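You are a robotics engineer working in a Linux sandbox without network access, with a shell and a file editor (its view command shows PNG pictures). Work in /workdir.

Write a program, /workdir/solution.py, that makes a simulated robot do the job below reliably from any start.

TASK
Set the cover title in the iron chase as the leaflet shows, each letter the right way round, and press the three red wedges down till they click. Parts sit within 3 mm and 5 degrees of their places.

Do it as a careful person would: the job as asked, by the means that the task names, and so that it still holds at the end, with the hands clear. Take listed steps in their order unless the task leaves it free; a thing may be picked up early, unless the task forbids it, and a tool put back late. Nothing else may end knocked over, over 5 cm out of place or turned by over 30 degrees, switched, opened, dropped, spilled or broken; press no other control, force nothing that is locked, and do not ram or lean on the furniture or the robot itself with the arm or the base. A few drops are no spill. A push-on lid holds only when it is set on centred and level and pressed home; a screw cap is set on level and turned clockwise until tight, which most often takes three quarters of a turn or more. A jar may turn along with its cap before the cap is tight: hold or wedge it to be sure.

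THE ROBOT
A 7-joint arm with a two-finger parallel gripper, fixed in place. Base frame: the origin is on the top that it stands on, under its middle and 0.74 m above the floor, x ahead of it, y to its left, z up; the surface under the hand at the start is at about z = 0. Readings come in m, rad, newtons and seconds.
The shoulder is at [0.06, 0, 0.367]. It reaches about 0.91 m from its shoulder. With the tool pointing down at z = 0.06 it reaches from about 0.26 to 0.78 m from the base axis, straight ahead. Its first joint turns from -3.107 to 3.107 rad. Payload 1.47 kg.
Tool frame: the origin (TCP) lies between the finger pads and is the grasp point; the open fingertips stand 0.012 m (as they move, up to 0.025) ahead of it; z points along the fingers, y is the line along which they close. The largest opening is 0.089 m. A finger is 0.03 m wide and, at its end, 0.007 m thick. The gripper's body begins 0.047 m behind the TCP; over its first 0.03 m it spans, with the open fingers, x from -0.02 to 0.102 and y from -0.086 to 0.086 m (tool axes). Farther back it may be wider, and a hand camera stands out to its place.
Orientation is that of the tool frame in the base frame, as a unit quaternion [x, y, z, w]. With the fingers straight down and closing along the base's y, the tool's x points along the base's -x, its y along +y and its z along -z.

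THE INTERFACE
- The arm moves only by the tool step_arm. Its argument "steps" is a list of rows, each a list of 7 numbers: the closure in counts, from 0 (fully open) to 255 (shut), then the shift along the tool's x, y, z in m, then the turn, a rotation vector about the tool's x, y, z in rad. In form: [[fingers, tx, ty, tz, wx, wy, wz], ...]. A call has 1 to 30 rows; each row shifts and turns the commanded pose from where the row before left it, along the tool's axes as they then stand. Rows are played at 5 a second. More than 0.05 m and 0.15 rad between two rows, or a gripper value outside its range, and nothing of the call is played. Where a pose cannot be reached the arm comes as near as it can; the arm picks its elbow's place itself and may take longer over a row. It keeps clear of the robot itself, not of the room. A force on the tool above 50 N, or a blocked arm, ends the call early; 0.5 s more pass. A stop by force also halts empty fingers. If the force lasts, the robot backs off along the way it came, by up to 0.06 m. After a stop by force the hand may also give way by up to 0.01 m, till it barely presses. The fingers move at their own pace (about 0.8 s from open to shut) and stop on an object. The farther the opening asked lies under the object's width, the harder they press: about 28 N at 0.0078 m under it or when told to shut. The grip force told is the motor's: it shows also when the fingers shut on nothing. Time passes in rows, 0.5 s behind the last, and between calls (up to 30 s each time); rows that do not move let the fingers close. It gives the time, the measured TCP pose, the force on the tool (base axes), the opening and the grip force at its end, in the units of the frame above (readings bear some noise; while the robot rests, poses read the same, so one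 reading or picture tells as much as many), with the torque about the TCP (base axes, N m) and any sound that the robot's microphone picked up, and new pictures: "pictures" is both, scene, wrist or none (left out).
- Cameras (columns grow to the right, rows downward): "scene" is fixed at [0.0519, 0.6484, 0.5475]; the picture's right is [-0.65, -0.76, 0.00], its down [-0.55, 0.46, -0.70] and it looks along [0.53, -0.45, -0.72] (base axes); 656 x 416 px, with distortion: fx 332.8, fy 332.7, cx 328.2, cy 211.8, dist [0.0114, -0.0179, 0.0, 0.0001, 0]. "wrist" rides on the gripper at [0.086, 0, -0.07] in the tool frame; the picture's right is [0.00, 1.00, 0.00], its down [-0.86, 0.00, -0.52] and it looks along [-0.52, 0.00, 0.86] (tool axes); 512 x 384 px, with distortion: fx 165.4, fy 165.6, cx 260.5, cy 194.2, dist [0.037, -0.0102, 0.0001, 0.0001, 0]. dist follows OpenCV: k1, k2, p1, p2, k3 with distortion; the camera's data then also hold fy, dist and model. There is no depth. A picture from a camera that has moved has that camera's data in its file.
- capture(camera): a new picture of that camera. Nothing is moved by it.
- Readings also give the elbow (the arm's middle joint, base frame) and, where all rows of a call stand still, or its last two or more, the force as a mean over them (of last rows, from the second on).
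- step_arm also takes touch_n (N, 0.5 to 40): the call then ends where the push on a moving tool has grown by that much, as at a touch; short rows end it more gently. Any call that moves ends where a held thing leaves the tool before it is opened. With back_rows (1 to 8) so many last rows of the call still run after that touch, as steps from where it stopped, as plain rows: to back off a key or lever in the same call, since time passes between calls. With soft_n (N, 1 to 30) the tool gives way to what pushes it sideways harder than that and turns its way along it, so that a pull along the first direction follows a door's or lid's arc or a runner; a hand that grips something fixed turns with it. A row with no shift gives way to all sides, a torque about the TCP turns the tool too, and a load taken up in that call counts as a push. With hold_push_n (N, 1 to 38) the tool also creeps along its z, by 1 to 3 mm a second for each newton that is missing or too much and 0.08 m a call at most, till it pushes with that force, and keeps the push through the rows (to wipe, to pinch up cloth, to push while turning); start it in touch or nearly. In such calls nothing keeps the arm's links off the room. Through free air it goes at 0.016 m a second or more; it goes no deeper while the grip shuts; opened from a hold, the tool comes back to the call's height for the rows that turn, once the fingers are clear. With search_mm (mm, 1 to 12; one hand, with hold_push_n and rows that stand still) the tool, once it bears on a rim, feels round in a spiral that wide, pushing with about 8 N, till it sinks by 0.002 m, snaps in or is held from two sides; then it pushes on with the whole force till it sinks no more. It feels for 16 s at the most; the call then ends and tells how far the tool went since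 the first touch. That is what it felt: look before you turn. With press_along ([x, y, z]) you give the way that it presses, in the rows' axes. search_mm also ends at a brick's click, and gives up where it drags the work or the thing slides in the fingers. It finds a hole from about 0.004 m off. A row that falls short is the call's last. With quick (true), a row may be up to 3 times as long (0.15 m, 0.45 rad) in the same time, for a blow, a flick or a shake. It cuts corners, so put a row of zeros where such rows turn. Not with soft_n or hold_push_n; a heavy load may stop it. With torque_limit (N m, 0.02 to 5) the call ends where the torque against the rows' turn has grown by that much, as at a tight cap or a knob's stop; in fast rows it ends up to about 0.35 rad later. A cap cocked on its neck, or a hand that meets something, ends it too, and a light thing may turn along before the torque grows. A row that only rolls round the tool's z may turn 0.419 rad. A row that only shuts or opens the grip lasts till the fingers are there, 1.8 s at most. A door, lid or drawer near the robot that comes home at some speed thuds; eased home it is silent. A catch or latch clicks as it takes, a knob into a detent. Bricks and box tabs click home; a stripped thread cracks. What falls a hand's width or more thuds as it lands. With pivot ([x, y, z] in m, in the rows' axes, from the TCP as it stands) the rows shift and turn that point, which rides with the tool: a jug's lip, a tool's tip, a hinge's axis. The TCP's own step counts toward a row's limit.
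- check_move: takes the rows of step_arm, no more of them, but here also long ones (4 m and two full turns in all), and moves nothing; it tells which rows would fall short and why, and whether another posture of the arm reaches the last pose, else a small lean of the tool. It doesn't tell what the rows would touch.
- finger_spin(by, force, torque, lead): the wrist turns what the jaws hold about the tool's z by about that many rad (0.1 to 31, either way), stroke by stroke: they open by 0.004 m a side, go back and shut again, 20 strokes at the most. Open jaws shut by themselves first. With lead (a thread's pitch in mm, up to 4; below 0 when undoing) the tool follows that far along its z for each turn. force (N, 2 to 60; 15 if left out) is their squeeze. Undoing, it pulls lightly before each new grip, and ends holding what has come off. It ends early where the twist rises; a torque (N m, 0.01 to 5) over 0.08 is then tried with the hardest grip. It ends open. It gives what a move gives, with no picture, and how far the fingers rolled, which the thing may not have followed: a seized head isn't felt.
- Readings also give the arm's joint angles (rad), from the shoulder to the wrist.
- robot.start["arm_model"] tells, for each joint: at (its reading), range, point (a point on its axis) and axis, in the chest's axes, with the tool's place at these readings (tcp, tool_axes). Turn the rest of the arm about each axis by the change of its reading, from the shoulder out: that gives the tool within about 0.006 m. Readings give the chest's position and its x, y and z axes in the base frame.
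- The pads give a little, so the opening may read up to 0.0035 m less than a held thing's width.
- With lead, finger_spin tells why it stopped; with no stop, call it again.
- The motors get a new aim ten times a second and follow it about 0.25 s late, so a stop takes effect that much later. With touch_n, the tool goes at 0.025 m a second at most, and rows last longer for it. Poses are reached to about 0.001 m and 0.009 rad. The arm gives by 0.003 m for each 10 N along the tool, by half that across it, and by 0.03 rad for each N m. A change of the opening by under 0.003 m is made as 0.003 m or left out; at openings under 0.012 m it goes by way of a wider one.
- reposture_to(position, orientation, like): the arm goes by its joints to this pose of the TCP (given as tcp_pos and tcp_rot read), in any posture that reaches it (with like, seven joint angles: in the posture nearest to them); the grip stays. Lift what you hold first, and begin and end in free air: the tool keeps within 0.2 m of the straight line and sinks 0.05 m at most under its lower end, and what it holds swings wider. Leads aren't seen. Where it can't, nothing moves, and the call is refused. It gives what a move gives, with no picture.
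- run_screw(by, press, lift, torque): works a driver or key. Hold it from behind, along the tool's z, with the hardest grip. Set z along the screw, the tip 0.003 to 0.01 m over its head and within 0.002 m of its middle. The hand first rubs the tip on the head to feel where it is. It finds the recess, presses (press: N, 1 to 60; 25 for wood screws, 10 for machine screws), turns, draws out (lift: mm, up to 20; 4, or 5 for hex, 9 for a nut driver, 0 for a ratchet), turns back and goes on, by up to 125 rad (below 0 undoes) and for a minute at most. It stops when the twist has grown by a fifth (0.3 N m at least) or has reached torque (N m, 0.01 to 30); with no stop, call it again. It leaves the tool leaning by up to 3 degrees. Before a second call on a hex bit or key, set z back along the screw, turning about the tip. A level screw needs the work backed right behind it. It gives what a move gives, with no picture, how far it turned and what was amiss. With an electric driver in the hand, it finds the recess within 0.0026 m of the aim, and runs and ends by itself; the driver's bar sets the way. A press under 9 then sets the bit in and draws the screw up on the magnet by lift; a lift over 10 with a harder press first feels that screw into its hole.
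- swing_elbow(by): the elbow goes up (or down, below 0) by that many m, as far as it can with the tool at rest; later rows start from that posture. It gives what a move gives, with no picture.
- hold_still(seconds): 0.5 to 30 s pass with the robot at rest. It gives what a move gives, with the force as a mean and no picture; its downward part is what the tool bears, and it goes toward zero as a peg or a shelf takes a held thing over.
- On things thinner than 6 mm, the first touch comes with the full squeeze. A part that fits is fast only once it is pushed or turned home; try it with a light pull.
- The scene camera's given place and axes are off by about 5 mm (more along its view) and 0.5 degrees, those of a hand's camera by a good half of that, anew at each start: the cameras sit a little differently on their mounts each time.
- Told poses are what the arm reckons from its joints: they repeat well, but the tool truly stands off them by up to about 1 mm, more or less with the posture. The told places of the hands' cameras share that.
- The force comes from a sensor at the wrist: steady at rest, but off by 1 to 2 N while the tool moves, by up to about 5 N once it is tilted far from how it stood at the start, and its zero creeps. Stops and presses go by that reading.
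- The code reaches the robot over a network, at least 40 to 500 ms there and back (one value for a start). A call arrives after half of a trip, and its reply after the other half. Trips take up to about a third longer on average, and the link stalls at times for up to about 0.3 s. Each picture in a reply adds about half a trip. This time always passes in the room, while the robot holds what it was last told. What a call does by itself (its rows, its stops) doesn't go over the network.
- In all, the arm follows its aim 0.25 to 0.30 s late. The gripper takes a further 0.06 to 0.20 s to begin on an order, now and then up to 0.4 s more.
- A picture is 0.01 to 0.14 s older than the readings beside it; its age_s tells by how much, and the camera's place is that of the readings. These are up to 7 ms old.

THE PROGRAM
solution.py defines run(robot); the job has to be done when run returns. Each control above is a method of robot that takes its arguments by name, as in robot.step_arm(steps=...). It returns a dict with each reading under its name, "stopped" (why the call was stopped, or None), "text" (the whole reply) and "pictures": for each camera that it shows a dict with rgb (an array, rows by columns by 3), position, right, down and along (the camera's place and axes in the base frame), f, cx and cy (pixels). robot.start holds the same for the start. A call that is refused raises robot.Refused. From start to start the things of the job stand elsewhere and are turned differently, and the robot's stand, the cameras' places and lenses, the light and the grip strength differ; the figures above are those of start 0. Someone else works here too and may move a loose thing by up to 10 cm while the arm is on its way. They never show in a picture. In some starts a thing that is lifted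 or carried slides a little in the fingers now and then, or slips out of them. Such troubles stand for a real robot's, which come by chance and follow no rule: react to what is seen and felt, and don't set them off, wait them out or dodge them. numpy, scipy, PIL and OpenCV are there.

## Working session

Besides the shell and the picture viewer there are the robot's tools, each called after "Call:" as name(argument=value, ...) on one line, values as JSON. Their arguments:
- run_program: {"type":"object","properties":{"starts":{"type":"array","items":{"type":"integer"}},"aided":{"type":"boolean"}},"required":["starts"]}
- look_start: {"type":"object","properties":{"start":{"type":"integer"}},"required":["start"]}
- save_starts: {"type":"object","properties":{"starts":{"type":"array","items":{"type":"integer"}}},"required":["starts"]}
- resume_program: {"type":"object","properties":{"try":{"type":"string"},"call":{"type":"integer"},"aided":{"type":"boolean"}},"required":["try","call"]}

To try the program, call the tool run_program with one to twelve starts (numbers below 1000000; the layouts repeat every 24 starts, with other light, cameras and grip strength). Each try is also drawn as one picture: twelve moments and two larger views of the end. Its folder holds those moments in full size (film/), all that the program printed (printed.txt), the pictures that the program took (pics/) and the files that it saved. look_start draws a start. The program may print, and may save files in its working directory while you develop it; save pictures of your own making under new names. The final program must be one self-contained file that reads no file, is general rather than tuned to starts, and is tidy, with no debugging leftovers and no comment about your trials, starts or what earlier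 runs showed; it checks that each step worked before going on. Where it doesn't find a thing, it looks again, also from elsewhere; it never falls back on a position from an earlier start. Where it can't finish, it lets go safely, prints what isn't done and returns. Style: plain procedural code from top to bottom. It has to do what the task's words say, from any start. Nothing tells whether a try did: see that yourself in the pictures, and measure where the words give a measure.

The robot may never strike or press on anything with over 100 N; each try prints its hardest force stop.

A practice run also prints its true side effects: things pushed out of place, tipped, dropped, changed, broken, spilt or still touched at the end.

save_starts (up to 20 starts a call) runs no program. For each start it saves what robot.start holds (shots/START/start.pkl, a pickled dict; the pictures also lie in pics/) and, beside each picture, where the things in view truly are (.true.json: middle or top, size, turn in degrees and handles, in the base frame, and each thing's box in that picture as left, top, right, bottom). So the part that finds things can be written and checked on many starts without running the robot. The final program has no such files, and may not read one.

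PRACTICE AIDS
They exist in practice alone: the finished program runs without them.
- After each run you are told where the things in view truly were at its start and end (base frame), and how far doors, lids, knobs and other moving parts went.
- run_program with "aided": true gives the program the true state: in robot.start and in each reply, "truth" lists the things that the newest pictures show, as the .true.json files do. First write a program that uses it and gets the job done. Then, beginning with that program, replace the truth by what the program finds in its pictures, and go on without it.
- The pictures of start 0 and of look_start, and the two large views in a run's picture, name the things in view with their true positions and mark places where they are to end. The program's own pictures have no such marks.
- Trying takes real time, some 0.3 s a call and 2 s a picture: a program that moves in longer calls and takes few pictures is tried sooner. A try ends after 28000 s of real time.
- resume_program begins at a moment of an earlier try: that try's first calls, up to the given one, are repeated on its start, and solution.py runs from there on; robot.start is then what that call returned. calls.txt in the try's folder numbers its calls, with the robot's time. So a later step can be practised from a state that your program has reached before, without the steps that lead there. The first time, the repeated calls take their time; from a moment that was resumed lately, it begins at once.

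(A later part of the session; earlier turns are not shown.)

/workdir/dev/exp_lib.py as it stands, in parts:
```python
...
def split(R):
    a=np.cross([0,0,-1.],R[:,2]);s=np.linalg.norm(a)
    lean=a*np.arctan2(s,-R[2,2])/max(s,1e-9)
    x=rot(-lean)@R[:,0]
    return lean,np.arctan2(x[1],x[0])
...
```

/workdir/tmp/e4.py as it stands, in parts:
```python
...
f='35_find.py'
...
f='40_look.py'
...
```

View /workdir/runs/063_start406/film.png

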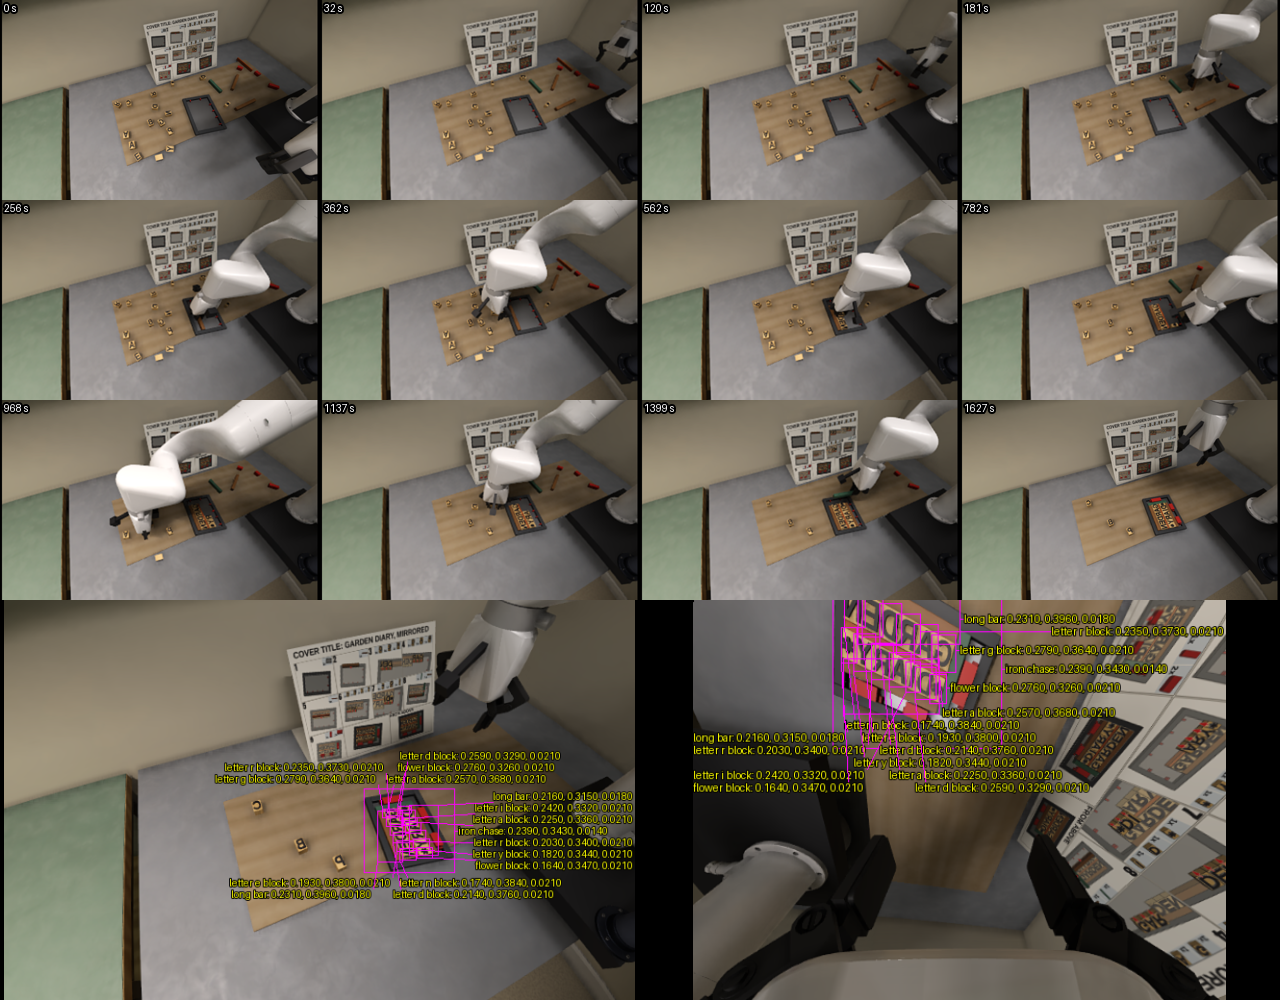

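Call:
run_program(starts=[408,409,410,411,412,413,414,415])

```text
start 408: the program ran to its end; ended at 1850 s after 741 calls; force stops 0; side effects: none; picture: runs/064_start408/film.png
truly, at the start (base frame, m): iron chase middle [0.314, 0.168, 0.014], turned -36.0 degrees; letter n block middle [0.495, 0.469, 0.015], turned 149.0 degrees; letter e block middle [0.203, 0.485, 0.018], turned 32.0 degrees; letter d block middle [0.47, 0.323, 0.018], turned -178.0 degrees; letter r block middle [0.382, 0.324, 0.018], turned -26.0 degrees; letter a block middle [0.403, 0.409, 0.018], turned -113.0 degrees; letter g block middle [0.219, 0.603, 0.018], turned 32.0 degrees; flower block middle [0.329, 0.441, 0.018], turned 68.0 degrees; letter y block middle [0.405, 0.629, 0.018], turned 2.0 degrees; letter r block middle [0.276, 0.608, 0.018], turned -20.0 degrees; letter a block middle [0.164, 0.553, 0.018], turned -27.0 degrees; letter i block middle [0.27, 0.312, 0.018], turned -99.0 degrees; letter d block middle [0.324, 0.652, 0.015], turned 41.0 degrees; flower block middle [0.251, 0.376, 0.018], turned -128.0 degrees; long bar middle [0.455, -0.238, 0.015], turned -170.0 degrees; long bar middle [0.277, -0.041, 0.015], turned 50.0 degrees
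truly, at the end (base frame, m): iron chase middle [0.314, 0.168, 0.014], turned -36.0 degrees; letter n block middle [0.273, 0.234, 0.021], turned -36.0 degrees; letter e block middle [0.289, 0.222, 0.021], turned -36.0 degrees; letter d block middle [0.306, 0.21, 0.021], turned -36.0 degrees; letter r block middle [0.323, 0.197, 0.021], turned -36.0 degrees; letter a block middle [0.341, 0.184, 0.021], turned -36.0 degrees; letter g block middle [0.36, 0.171, 0.021], turned -36.0 degrees; flower block middle [0.341, 0.138, 0.021], turned -36.0 degrees; letter y block middle [0.263, 0.194, 0.021], turned -36.0 degrees; letter r block middle [0.281, 0.181, 0.021], turned -36.0 degrees; letter a block middle [0.299, 0.168, 0.021], turned -36.0 degrees; letter i block middle [0.313, 0.158, 0.021], turned 144.0 degrees; letter d block middle [0.326, 0.148, 0.021], turned -36.0 degrees; flower block middle [0.248, 0.205, 0.021], turned 144.0 degrees; long bar middle [0.281, 0.153, 0.018], turned 144.0 degrees; long bar middle [0.33, 0.22, 0.018], turned -36.0 degrees
Looking again: the letter D does not go into its place.
Looking again: the letter D is not in the grip as it should be.
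Looking again: the held thing left the tool; the commanded pose is now the measured one.
Looking again: the held thing left the tool; the commanded pose is now the measured one.
The title is set and the wedges have clicked.

start 409: the program ran to its end; ended at 1864 s after 803 calls; force stops 0; side effects: none; picture: runs/064_start409/film.png
truly, at the start (base frame, m): iron chase middle [0.3, 0.29, 0.014], turned -90.0 degrees; letter n block middle [0.435, 0.345, 0.018], turned 64.0 degrees; letter e block middle [0.458, 0.48, 0.018], turned 25.0 degrees; letter d block middle [0.315, 0.728, 0.018], turned 16.0 degrees; letter r block middle [0.474, 0.535, 0.018], turned -140.0 degrees; letter a block middle [0.204, 0.68, 0.018], turned -110.0 degrees; letter g block middle [0.471, 0.586, 0.018], turned -177.0 degrees; flower block middle [0.421, 0.295, 0.018], turned 112.0 degrees; letter y block middle [0.131, 0.583, 0.011], turned 162.0 degrees; letter r block middle [0.366, 0.455, 0.018], turned 172.0 degrees; letter a block middle [0.192, 0.735, 0.018], turned -103.0 degrees; letter i block middle [0.287, 0.509, 0.018], turned 170.0 degrees; letter d block middle [0.226, 0.416, 0.018], turned -91.0 degrees; flower block middle [0.156, 0.628, 0.018], turned 11.0 degrees; long bar middle [0.442, 0.04, 0.015], turned -119.0 degrees; long bar middle [0.262, 0.07, 0.015], turned -113.0 degrees
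truly, at the end (base frame, m): iron chase middle [0.3, 0.29, 0.014], turned -90.0 degrees; letter n block middle [0.329, 0.362, 0.021], turned 90.0 degrees; letter e block middle [0.329, 0.342, 0.021], turned -90.0 degrees; letter d block middle [0.291, 0.268, 0.021], turned -90.0 degrees; letter r block middle [0.291, 0.325, 0.021], turned -90.0 degrees; letter a block middle [0.329, 0.278, 0.021], turned -90.0 degrees; letter g block middle [0.329, 0.255, 0.021], turned -90.0 degrees; flower block middle [0.291, 0.365, 0.021], turned 90.0 degrees; letter y block middle [0.291, 0.347, 0.021], turned -90.0 degrees; letter r block middle [0.329, 0.3, 0.021], turned -90.0 degrees; letter a block middle [0.291, 0.303, 0.021], turned -90.0 degrees; letter i block middle [0.291, 0.285, 0.021], turned -90.0 degrees; letter d block middle [0.329, 0.322, 0.021], turned -90.0 degrees; flower block middle [0.291, 0.251, 0.021], turned 90.0 degrees; long bar middle [0.269, 0.308, 0.018], turned -90.0 degrees; long bar middle [0.352, 0.308, 0.018], turned -90.0 degrees
Looking again: a flower block is not where it was.
Looking again: a flower block is not where it was.
The title is set and the wedges have clicked.

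start 410: the program ran to its end; ended at 1531 s after 691 calls; force stops 0; side effects: none; picture: runs/064_start410/film.png
truly, at the start (base frame, m): iron chase middle [0.29, 0.206, 0.014], turned -91.0 degrees; letter n block middle [0.425, 0.1, 0.018], turned 116.0 degrees; letter e block middle [0.448, 0.462, 0.018], turned -59.0 degrees; letter d block middle [0.245, 0.625, 0.018], turned 3.0 degrees; letter r block middle [0.317, 0.613, 0.018], turned 67.0 degrees; letter a block middle [0.331, 0.341, 0.018], turned 26.0 degrees; letter g block middle [0.159, 0.418, 0.018], turned -113.0 degrees; flower block middle [0.176, 0.217, 0.018], turned 133.0 degrees; letter y block middle [0.16, 0.517, 0.018], turned 32.0 degrees; letter r block middle [0.198, 0.624, 0.018], turned 35.0 degrees; letter a block middle [0.157, 0.341, 0.018], turned -66.0 degrees; letter i block middle [0.379, 0.467, 0.018], turned 148.0 degrees; letter d block middle [0.356, 0.421, 0.018], turned -117.0 degrees; flower block middle [0.271, 0.34, 0.018], turned -178.0 degrees; long bar middle [0.474, -0.073, 0.015], turned -157.0 degrees; long bar middle [0.254, -0.01, 0.015], turned 64.0 degrees
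truly, at the end (base frame, m): iron chase middle [0.291, 0.206, 0.014], turned -91.0 degrees; letter n block middle [0.321, 0.277, 0.021], turned -91.0 degrees; letter e block middle [0.321, 0.257, 0.021], turned -91.0 degrees; letter d block middle [0.281, 0.184, 0.021], turned -91.0 degrees; letter r block middle [0.32, 0.215, 0.021], turned -91.0 degrees; letter a block middle [0.319, 0.192, 0.021], turned -91.0 degrees; letter g block middle [0.319, 0.17, 0.021], turned -91.0 degrees; flower block middle [0.281, 0.167, 0.021], turned 89.0 degrees; letter y block middle [0.283, 0.263, 0.021], turned -91.0 degrees; letter r block middle [0.282, 0.241, 0.021], turned -91.0 degrees; letter a block middle [0.282, 0.219, 0.021], turned -91.0 degrees; letter i block middle [0.282, 0.201, 0.021], turned -91.0 degrees; letter d block middle [0.32, 0.237, 0.021], turned -91.0 degrees; flower block middle [0.283, 0.281, 0.021], turned -91.0 degrees; long bar middle [0.26, 0.224, 0.018], turned -91.0 degrees; long bar middle [0.343, 0.222, 0.018], turned 89.0 degrees
Looking again: stopped in row 11: the held thing left the tool; the commanded pose is now the measured one.
Looking again: the held thing left the tool; the commanded pose is now the measured one.
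Looking again: the letter D does not go into its place.
Looking again: the held thing left the tool; the commanded pose is now the measured one.
The title is set and the wedges have clicked.

start 411: the program ran to its end; ended at 1763 s after 703 calls; force stops 0; side effects: none; picture: runs/064_start411/film.png
truly, at the start (base frame, m): iron chase middle [0.286, 0.302, 0.014], turned -89.0 degrees; letter n block middle [0.347, 0.469, 0.018], turned 98.0 degrees; letter e block middle [0.479, 0.562, 0.015], turned -69.0 degrees; letter d block middle [0.319, 0.545, 0.018], turned -143.0 degrees; letter r block middle [0.261, 0.506, 0.018], turned -81.0 degrees; letter a block middle [0.154, 0.749, 0.018], turned 17.0 degrees; letter g block middle [0.244, 0.446, 0.018], turned 83.0 degrees; flower block middle [0.34, 0.183, 0.018], turned 102.0 degrees; letter y block middle [0.252, 0.742, 0.018], turned -41.0 degrees; letter r block middle [0.199, 0.485, 0.018], turned 106.0 degrees; letter a block middle [0.447, 0.374, 0.018], turned -179.0 degrees; letter i block middle [0.377, 0.712, 0.018], turned -47.0 degrees; letter d block middle [0.217, 0.672, 0.018], turned -44.0 degrees; flower block middle [0.166, 0.358, 0.018], turned -90.0 degrees; long bar middle [0.416, 0.148, 0.015], turned 70.0 degrees; long bar middle [0.396, 0.034, 0.015], turned -20.0 degrees
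truly, at the end (base frame, m): iron chase middle [0.286, 0.303, 0.014], turned -89.0 degrees; letter n block middle [0.314, 0.375, 0.021], turned 91.0 degrees; letter e block middle [0.314, 0.355, 0.021], turned -89.0 degrees; letter d block middle [0.315, 0.335, 0.021], turned -89.0 degrees; letter r block middle [0.277, 0.338, 0.021], turned -89.0 degrees; letter a block middle [0.277, 0.315, 0.021], turned -89.0 degrees; letter g block middle [0.315, 0.268, 0.021], turned -89.0 degrees; flower block middle [0.276, 0.378, 0.021], turned 91.0 degrees; letter y block middle [0.276, 0.36, 0.021], turned -89.0 degrees; letter r block middle [0.315, 0.313, 0.021], turned -89.0 degrees; letter a block middle [0.315, 0.291, 0.021], turned -89.0 degrees; letter i block middle [0.277, 0.298, 0.021], turned -89.0 degrees; letter d block middle [0.277, 0.281, 0.021], turned -89.0 degrees; flower block middle [0.277, 0.263, 0.021], turned -89.0 degrees; long bar middle [0.337, 0.321, 0.018], turned 91.0 degrees; long bar middle [0.254, 0.32, 0.018], turned 91.0 degrees
The title is set and the wedges have clicked.

start 412: the program ran to its end; ended at 1475 s after 657 calls; force stops 0; side effects: none; picture: runs/064_start412/film.png
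truly, at the start (base frame, m): iron chase middle [0.3, 0.24, 0.014], turned -90.0 degrees; letter n block middle [0.403, 0.315, 0.018], turned -14.0 degrees; letter e block middle [0.264, 0.409, 0.018], turned -26.0 degrees; letter d block middle [0.48, 0.627, 0.018], turned -123.0 degrees; letter r block middle [0.174, 0.697, 0.016], turned 6.0 degrees; letter a block middle [0.452, 0.502, 0.018], turned 85.0 degrees; letter g block middle [0.148, 0.528, 0.016], turned -132.0 degrees; flower block middle [0.389, 0.712, 0.007], turned 63.0 degrees; letter y block middle [0.179, 0.297, 0.018], turned -9.0 degrees; letter r block middle [0.158, 0.463, 0.018], turned 86.0 degrees; letter a block middle [0.148, 0.349, 0.016], turned -70.0 degrees; letter i block middle [0.276, 0.655, 0.018], turned 10.0 degrees; letter d block middle [0.403, 0.449, 0.018], turned -149.0 degrees; flower block middle [0.208, 0.366, 0.018], turned -176.0 degrees; long bar middle [0.44, 0.102, 0.015], turned -114.0 degrees; long bar middle [0.491, -0.017, 0.015], turned 157.0 degrees
truly, at the end (base frame, m): iron chase middle [0.3, 0.24, 0.014], turned -90.0 degrees; letter n block middle [0.329, 0.312, 0.021], turned 90.0 degrees; letter e block middle [0.329, 0.292, 0.021], turned -90.0 degrees; letter d block middle [0.291, 0.219, 0.021], turned -90.0 degrees; letter r block middle [0.291, 0.275, 0.021], turned -90.0 degrees; letter a block middle [0.291, 0.253, 0.021], turned -90.0 degrees; letter g block middle [0.329, 0.205, 0.021], turned -90.0 degrees; flower block middle [0.291, 0.201, 0.021], turned -90.0 degrees; letter y block middle [0.291, 0.297, 0.021], turned -90.0 degrees; letter r block middle [0.329, 0.25, 0.021], turned -90.0 degrees; letter a block middle [0.329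, 0.227, 0.021], turned -90.0 degrees; letter i block middle [0.291, 0.235, 0.021], turned 90.0 degrees; letter d block middle [0.329, 0.271, 0.021], turned -90.0 degrees; flower block middle [0.291, 0.315, 0.021], turned -90.0 degrees; long bar middle [0.351, 0.258, 0.018], turned -90.0 degrees; long bar middle [0.268, 0.258, 0.018], turned -90.0 degrees
The title is set and the wedges have clicked.

start 413: the program ran to its end; ended at 1821 s after 690 calls; force stops 0; side effects: none; picture: runs/064_start413/film.png
truly, at the start (base frame, m): iron chase middle [0.295, 0.296, 0.014], turned -90.0 degrees; letter n block middle [0.424, 0.329, 0.018], turned 38.0 degrees; letter e block middle [0.381, 0.722, 0.018], turned 132.0 degrees; letter d block middle [0.431, 0.382, 0.018], turned 116.0 degrees; letter r block middle [0.182, 0.418, 0.018], turned 134.0 degrees; letter a block middle [0.156, 0.524, 0.018], turned 97.0 degrees; letter g block middle [0.323, 0.703, 0.018], turned -30.0 degrees; flower block middle [0.497, 0.621, 0.007], turned 25.0 degrees; letter y block middle [0.15, 0.317, 0.018], turned -77.0 degrees; letter r block middle [0.153, 0.659, 0.018], turned -49.0 degrees; letter a block middle [0.201, 0.674, 0.018], turned 170.0 degrees; letter i block middle [0.303, 0.424, 0.018], turned 180.0 degrees; letter d block middle [0.312, 0.521, 0.018], turned -39.0 degrees; flower block middle [0.249, 0.45, 0.018], turned 130.0 degrees; long bar middle [0.286, 0.066, 0.015], turned 13.0 degrees; long bar middle [0.283, 0.163, 0.015], turned -178.0 degrees
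truly, at the end (base frame, m): iron chase middle [0.296, 0.296, 0.014], turned -90.0 degrees; letter n block middle [0.325, 0.368, 0.021], turned 90.0 degrees; letter e block middle [0.325, 0.348, 0.021], turned -90.0 degrees; letter d block middle [0.325, 0.328, 0.021], turned -90.0 degrees; letter r block middle [0.325, 0.306, 0.021], turned -90.0 degrees; letter a block middle [0.324, 0.284, 0.021], turned -90.0 degrees; letter g block middle [0.324, 0.261, 0.021], turned -90.0 degrees; flower block middle [0.286, 0.257, 0.021], turned 90.0 degrees; letter y block middle [0.287, 0.353, 0.021], turned -90.0 degrees; letter r block middle [0.287, 0.331, 0.021], turned -90.0 degrees; letter a block middle [0.287, 0.309, 0.021], turned -90.0 degrees; letter i block middle [0.286, 0.291, 0.021], turned -90.0 degrees; letter d block middle [0.286, 0.275, 0.021], turned -90.0 degrees; flower block middle [0.287, 0.371, 0.021], turned 90.0 degrees; long bar middle [0.264, 0.314, 0.018], turned -90.0 degrees; long bar middle [0.347, 0.314, 0.018], turned -90.0 degrees
The title is set and the wedges have clicked.

start 414: the program ran to its end; ended at 1550 s after 672 calls; force stops 0; side effects: none; picture: runs/064_start414/film.png
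truly, at the start (base frame, m): iron chase middle [0.319, 0.18, 0.014], turned -3.0 degrees; letter n block middle [0.453, 0.335, 0.018], turned -135.0 degrees; letter e block middle [0.467, 0.401, 0.018], turned -2.0 degrees; letter d block middle [0.433, 0.464, 0.018], turned -35.0 degrees; letter r block middle [0.23, 0.623, 0.018], turned 29.0 degrees; letter a block middle [0.361, 0.447, 0.018], turned -105.0 degrees; letter g block middle [0.332, 0.32, 0.018], turned 22.0 degrees; flower block middle [0.291, 0.428, 0.018], turned 57.0 degrees; letter y block middle [0.188, 0.31, 0.018], turned 133.0 degrees; letter r block middle [0.178, 0.58, 0.018], turned 18.0 degrees; letter a block middle [0.327, 0.643, 0.018], turned -130.0 degrees; letter i block middle [0.428, 0.387, 0.018], turned 131.0 degrees; letter d block middle [0.204, 0.53, 0.018], turned -149.0 degrees; flower block middle [0.268, 0.329, 0.018], turned 28.0 degrees; long bar middle [0.326, -0.117, 0.015], turned -175.0 degrees; long bar middle [0.403, -0.031, 0.015], turned 126.0 degrees
truly, at the end (base frame, m): iron chase middle [0.32, 0.181, 0.014], turned -3.0 degrees; letter n block middle [0.25, 0.212, 0.021], turned 177.0 degrees; letter e block middle [0.27, 0.211, 0.021], turned -3.0 degrees; letter d block middle [0.29, 0.211, 0.021], turned -3.0 degrees; letter r block middle [0.285, 0.173, 0.021], turned -3.0 degrees; letter a block middle [0.334, 0.209, 0.021], turned -3.0 degrees; letter g block middle [0.357, 0.207, 0.021], turned -3.0 degrees; flower block middle [0.359, 0.169, 0.021], turned -3.0 degrees; letter y block middle [0.263, 0.174, 0.021], turned -3.0 degrees; letter r block middle [0.312, 0.21, 0.021], turned -3.0 degrees; letter a block middle [0.308, 0.172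, 0.021], turned -3.0 degrees; letter i block middle [0.325, 0.171, 0.021], turned -3.0 degrees; letter d block middle [0.342, 0.17, 0.021], turned -3.0 degrees; flower block middle [0.245, 0.175, 0.021], turned -3.0 degrees; long bar middle [0.301, 0.149, 0.018], turned 177.0 degrees; long bar middle [0.305, 0.232, 0.018], turned 177.0 degrees
Looking again: the letter N is not in the grip as it should be.
Looking again: the held thing left the tool; the commanded pose is now the measured one.
Looking again: the long wedge is not in the grip as it should be.
The title is set and the wedges have clicked.

start 415: the program ran to its end; ended at 1469 s after 601 calls; force stops 0; side effects: none; picture: runs/064_start415/film.png
truly, at the start (base frame, m): iron chase middle [0.289, 0.224, 0.014], turned 8.0 degrees; letter n block middle [0.441, 0.405, 0.018], turned 26.0 degrees; letter e block middle [0.192, 0.552, 0.018], turned 67.0 degrees; letter d block middle [0.33, 0.546, 0.018], turned 74.0 degrees; letter r block middle [0.295, 0.657, 0.018], turned 159.0 degrees; letter a block middle [0.341, 0.386, 0.018], turned -2.0 degrees; letter g block middle [0.373, 0.443, 0.018], turned 111.0 degrees; flower block middle [0.385, 0.557, 0.018], turned -170.0 degrees; letter y block middle [0.148, 0.608, 0.018], turned 111.0 degrees; letter r block middle [0.291, 0.393, 0.018], turned -103.0 degrees; letter a block middle [0.208, 0.406, 0.018], turned 53.0 degrees; letter i block middle [0.456, 0.596, 0.018], turned 166.0 degrees; letter d block middle [0.214, 0.677, 0.018], turned 165.0 degrees; flower block middle [0.443, 0.208, 0.018], turned -168.0 degrees; long bar middle [0.201, -0.13, 0.015], turned 88.0 degrees; long bar middle [0.236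, 0.064, 0.015], turned 36.0 degrees
truly, at the end (base frame, m): iron chase middle [0.289, 0.225, 0.014], turned 8.0 degrees; letter n block middle [0.214, 0.244, 0.021], turned 8.0 degrees; letter e block middle [0.234, 0.246, 0.021], turned 8.0 degrees; letter d block middle [0.254, 0.249, 0.021], turned 8.0 degrees; letter r block middle [0.256, 0.211, 0.021], turned 8.0 degrees; letter a block middle [0.298, 0.255, 0.021], turned 8.0 degrees; letter g block middle [0.32, 0.258, 0.021], turned 8.0 degrees; flower block middle [0.329, 0.221, 0.021], turned -172.0 degrees; letter y block middle [0.234, 0.208, 0.021], turned 8.0 degrees; letter r block middle [0.275, 0.252, 0.021], turned 8.0 degrees; letter a block middle [0.278, 0.214, 0.021], turned 8.0 degrees; letter i block middle [0.295, 0.216, 0.021], turned 8.0 degrees; letter d block middle [0.312, 0.219, 0.021], turned 8.0 degrees; flower block middle [0.216, 0.206, 0.021], turned -172.0 degrees; long bar middle [0.276, 0.191, 0.018], turned -172.0 degrees; long bar middle [0.264, 0.273, 0.018], turned 8.0 degrees
The title is set and the wedges have clicked.
```

```bash
cd /workdir; md5sum solution.py runs/063_start400/solution.py runs/064_start415/solution.py; python - <<'EOF'
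import glob,cv2,numpy as np
ims=[]
for r in sorted(glob.glob('runs/06[34]_start*')):
    fs=sorted(glob.glob(r+'/pics/*_wrist.png'),key=lambda f:int(f.split('/')[-1].split('_')[0]))
    im=cv2.imread(fs[-1])[0:300,56:456];im=cv2.resize(im,(480,360),interpolation=cv2.INTER_CUBIC)
    cv2.putText(im,r[-3:],(5,24),0,0.8,(0,255,255),2);ims.append(im)
cv2.imwrite('tmp/a.png',np.vstack([np.hstack(ims[i:i+4]) for i in range(0,16,4)]))
EOF
for r in runs/06[34]_start*; do echo "$(basename $r) slips $(grep -c 'left the tool' $r/printed.txt) misgrips $(grep -c 'not in the grip' $r/printed.txt) $(tail -1 $r/printed.txt | cut -c1-60)"; done
```

```text
3539b1c4b46196cb639d0bf7fd2f03b1  solution.py
3539b1c4b46196cb639d0bf7fd2f03b1  runs/063_start400/solution.py
3539b1c4b46196cb639d0bf7fd2f03b1  runs/064_start415/solution.py
063_start400 slips 0 misgrips 0 The title is set and the wedges have clicked.
063_start401 slips 0 misgrips 0 The title is set and the wedges have clicked.
063_start402 slips 2 misgrips 0 The title is set and the wedges have clicked.
063_start403 slips 0 misgrips 0 The title is set and the wedges have clicked.
063_start404 slips 0 misgrips 0 The title is set and the wedges have clicked.
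063_start405 slips 0 misgrips 0 The title is set and the wedges have clicked.
063_start406 slips 1 misgrips 1 The title is set and the wedges have clicked.
063_start407 slips 0 misgrips 0 The title is set and the wedges have clicked.
064_start408 slips 2 misgrips 1 The title is set and the wedges have clicked.
064_start409 slips 0 misgrips 0 The title is set and the wedges have clicked.
064_start410 slips 3 misgrips 0 The title is set and the wedges have clicked.
064_start411 slips 0 misgrips 0 The title is set and the wedges have clicked.
064_start412 slips 0 misgrips 0 The title is set and the wedges have clicked.
064_start413 slips 0 misgrips 0 The title is set and the wedges have clicked.
064_start414 slips 1 misgrips 2 The title is set and the wedges have clicked.
064_start415 slips 0 misgrips 0 The title is set and the wedges have clicked.
```

View /workdir/tmp/a.png

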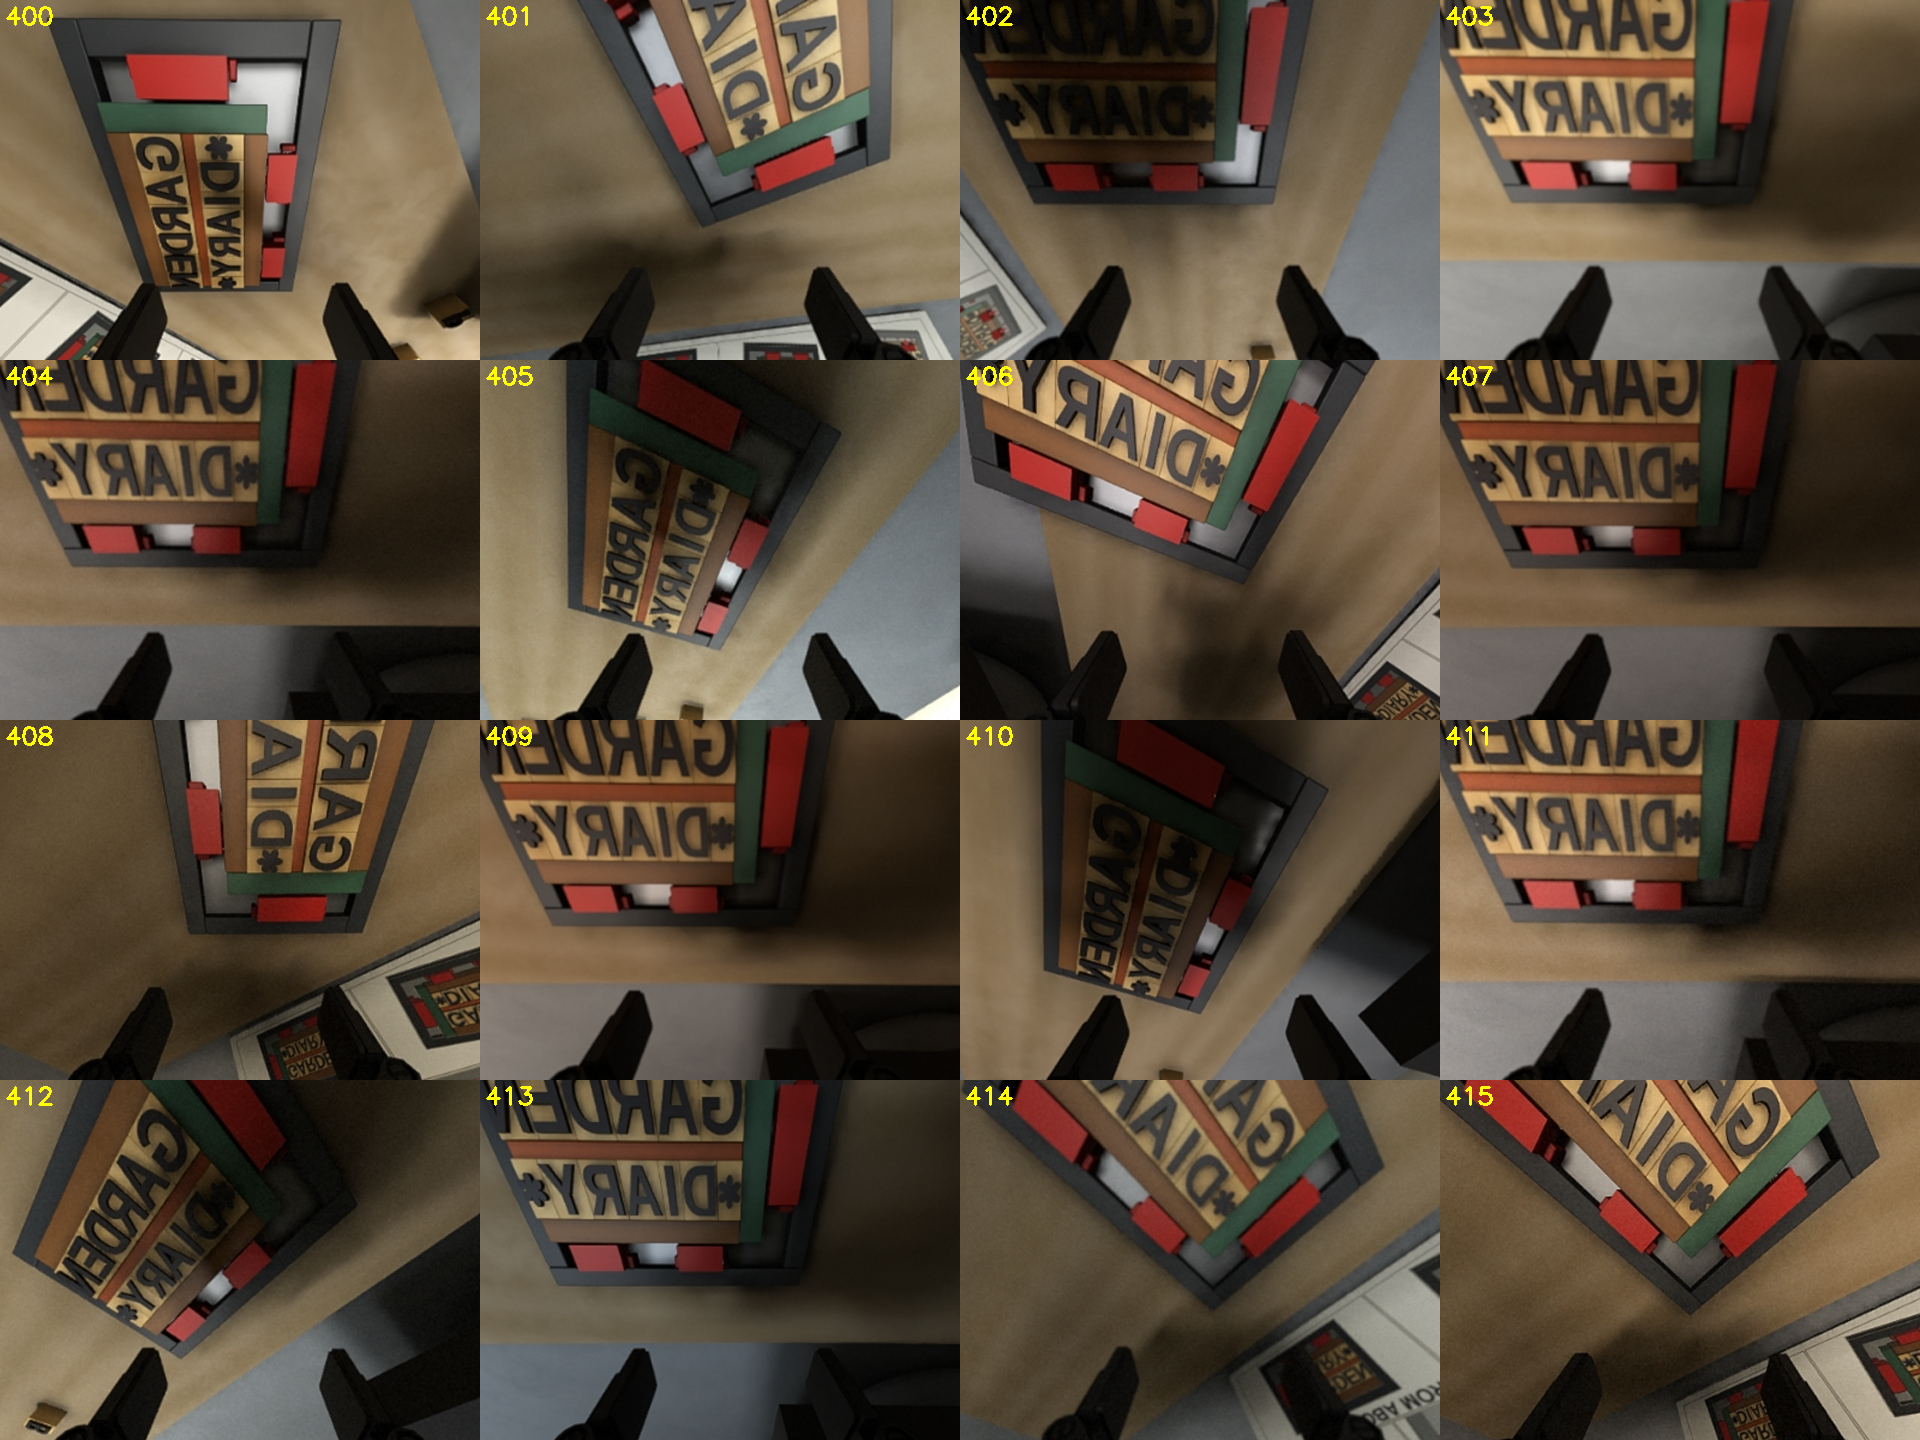

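```bash
cd /workdir && md5sum solution.py tmp/solution_ctx12b_clean.py && wc -l solution.py && python3 -c "import ast;ast.parse(open('solution.py').read());print('parses')" && grep -nE "open\(|np\.load|pickle|imread|imwrite|truth|np\.save" solution.py | head
```

```text
3539b1c4b46196cb639d0bf7fd2f03b1  solution.py
3539b1c4b46196cb639d0bf7fd2f03b1  tmp/solution_ctx12b_clean.py
2226 solution.py
parses
```

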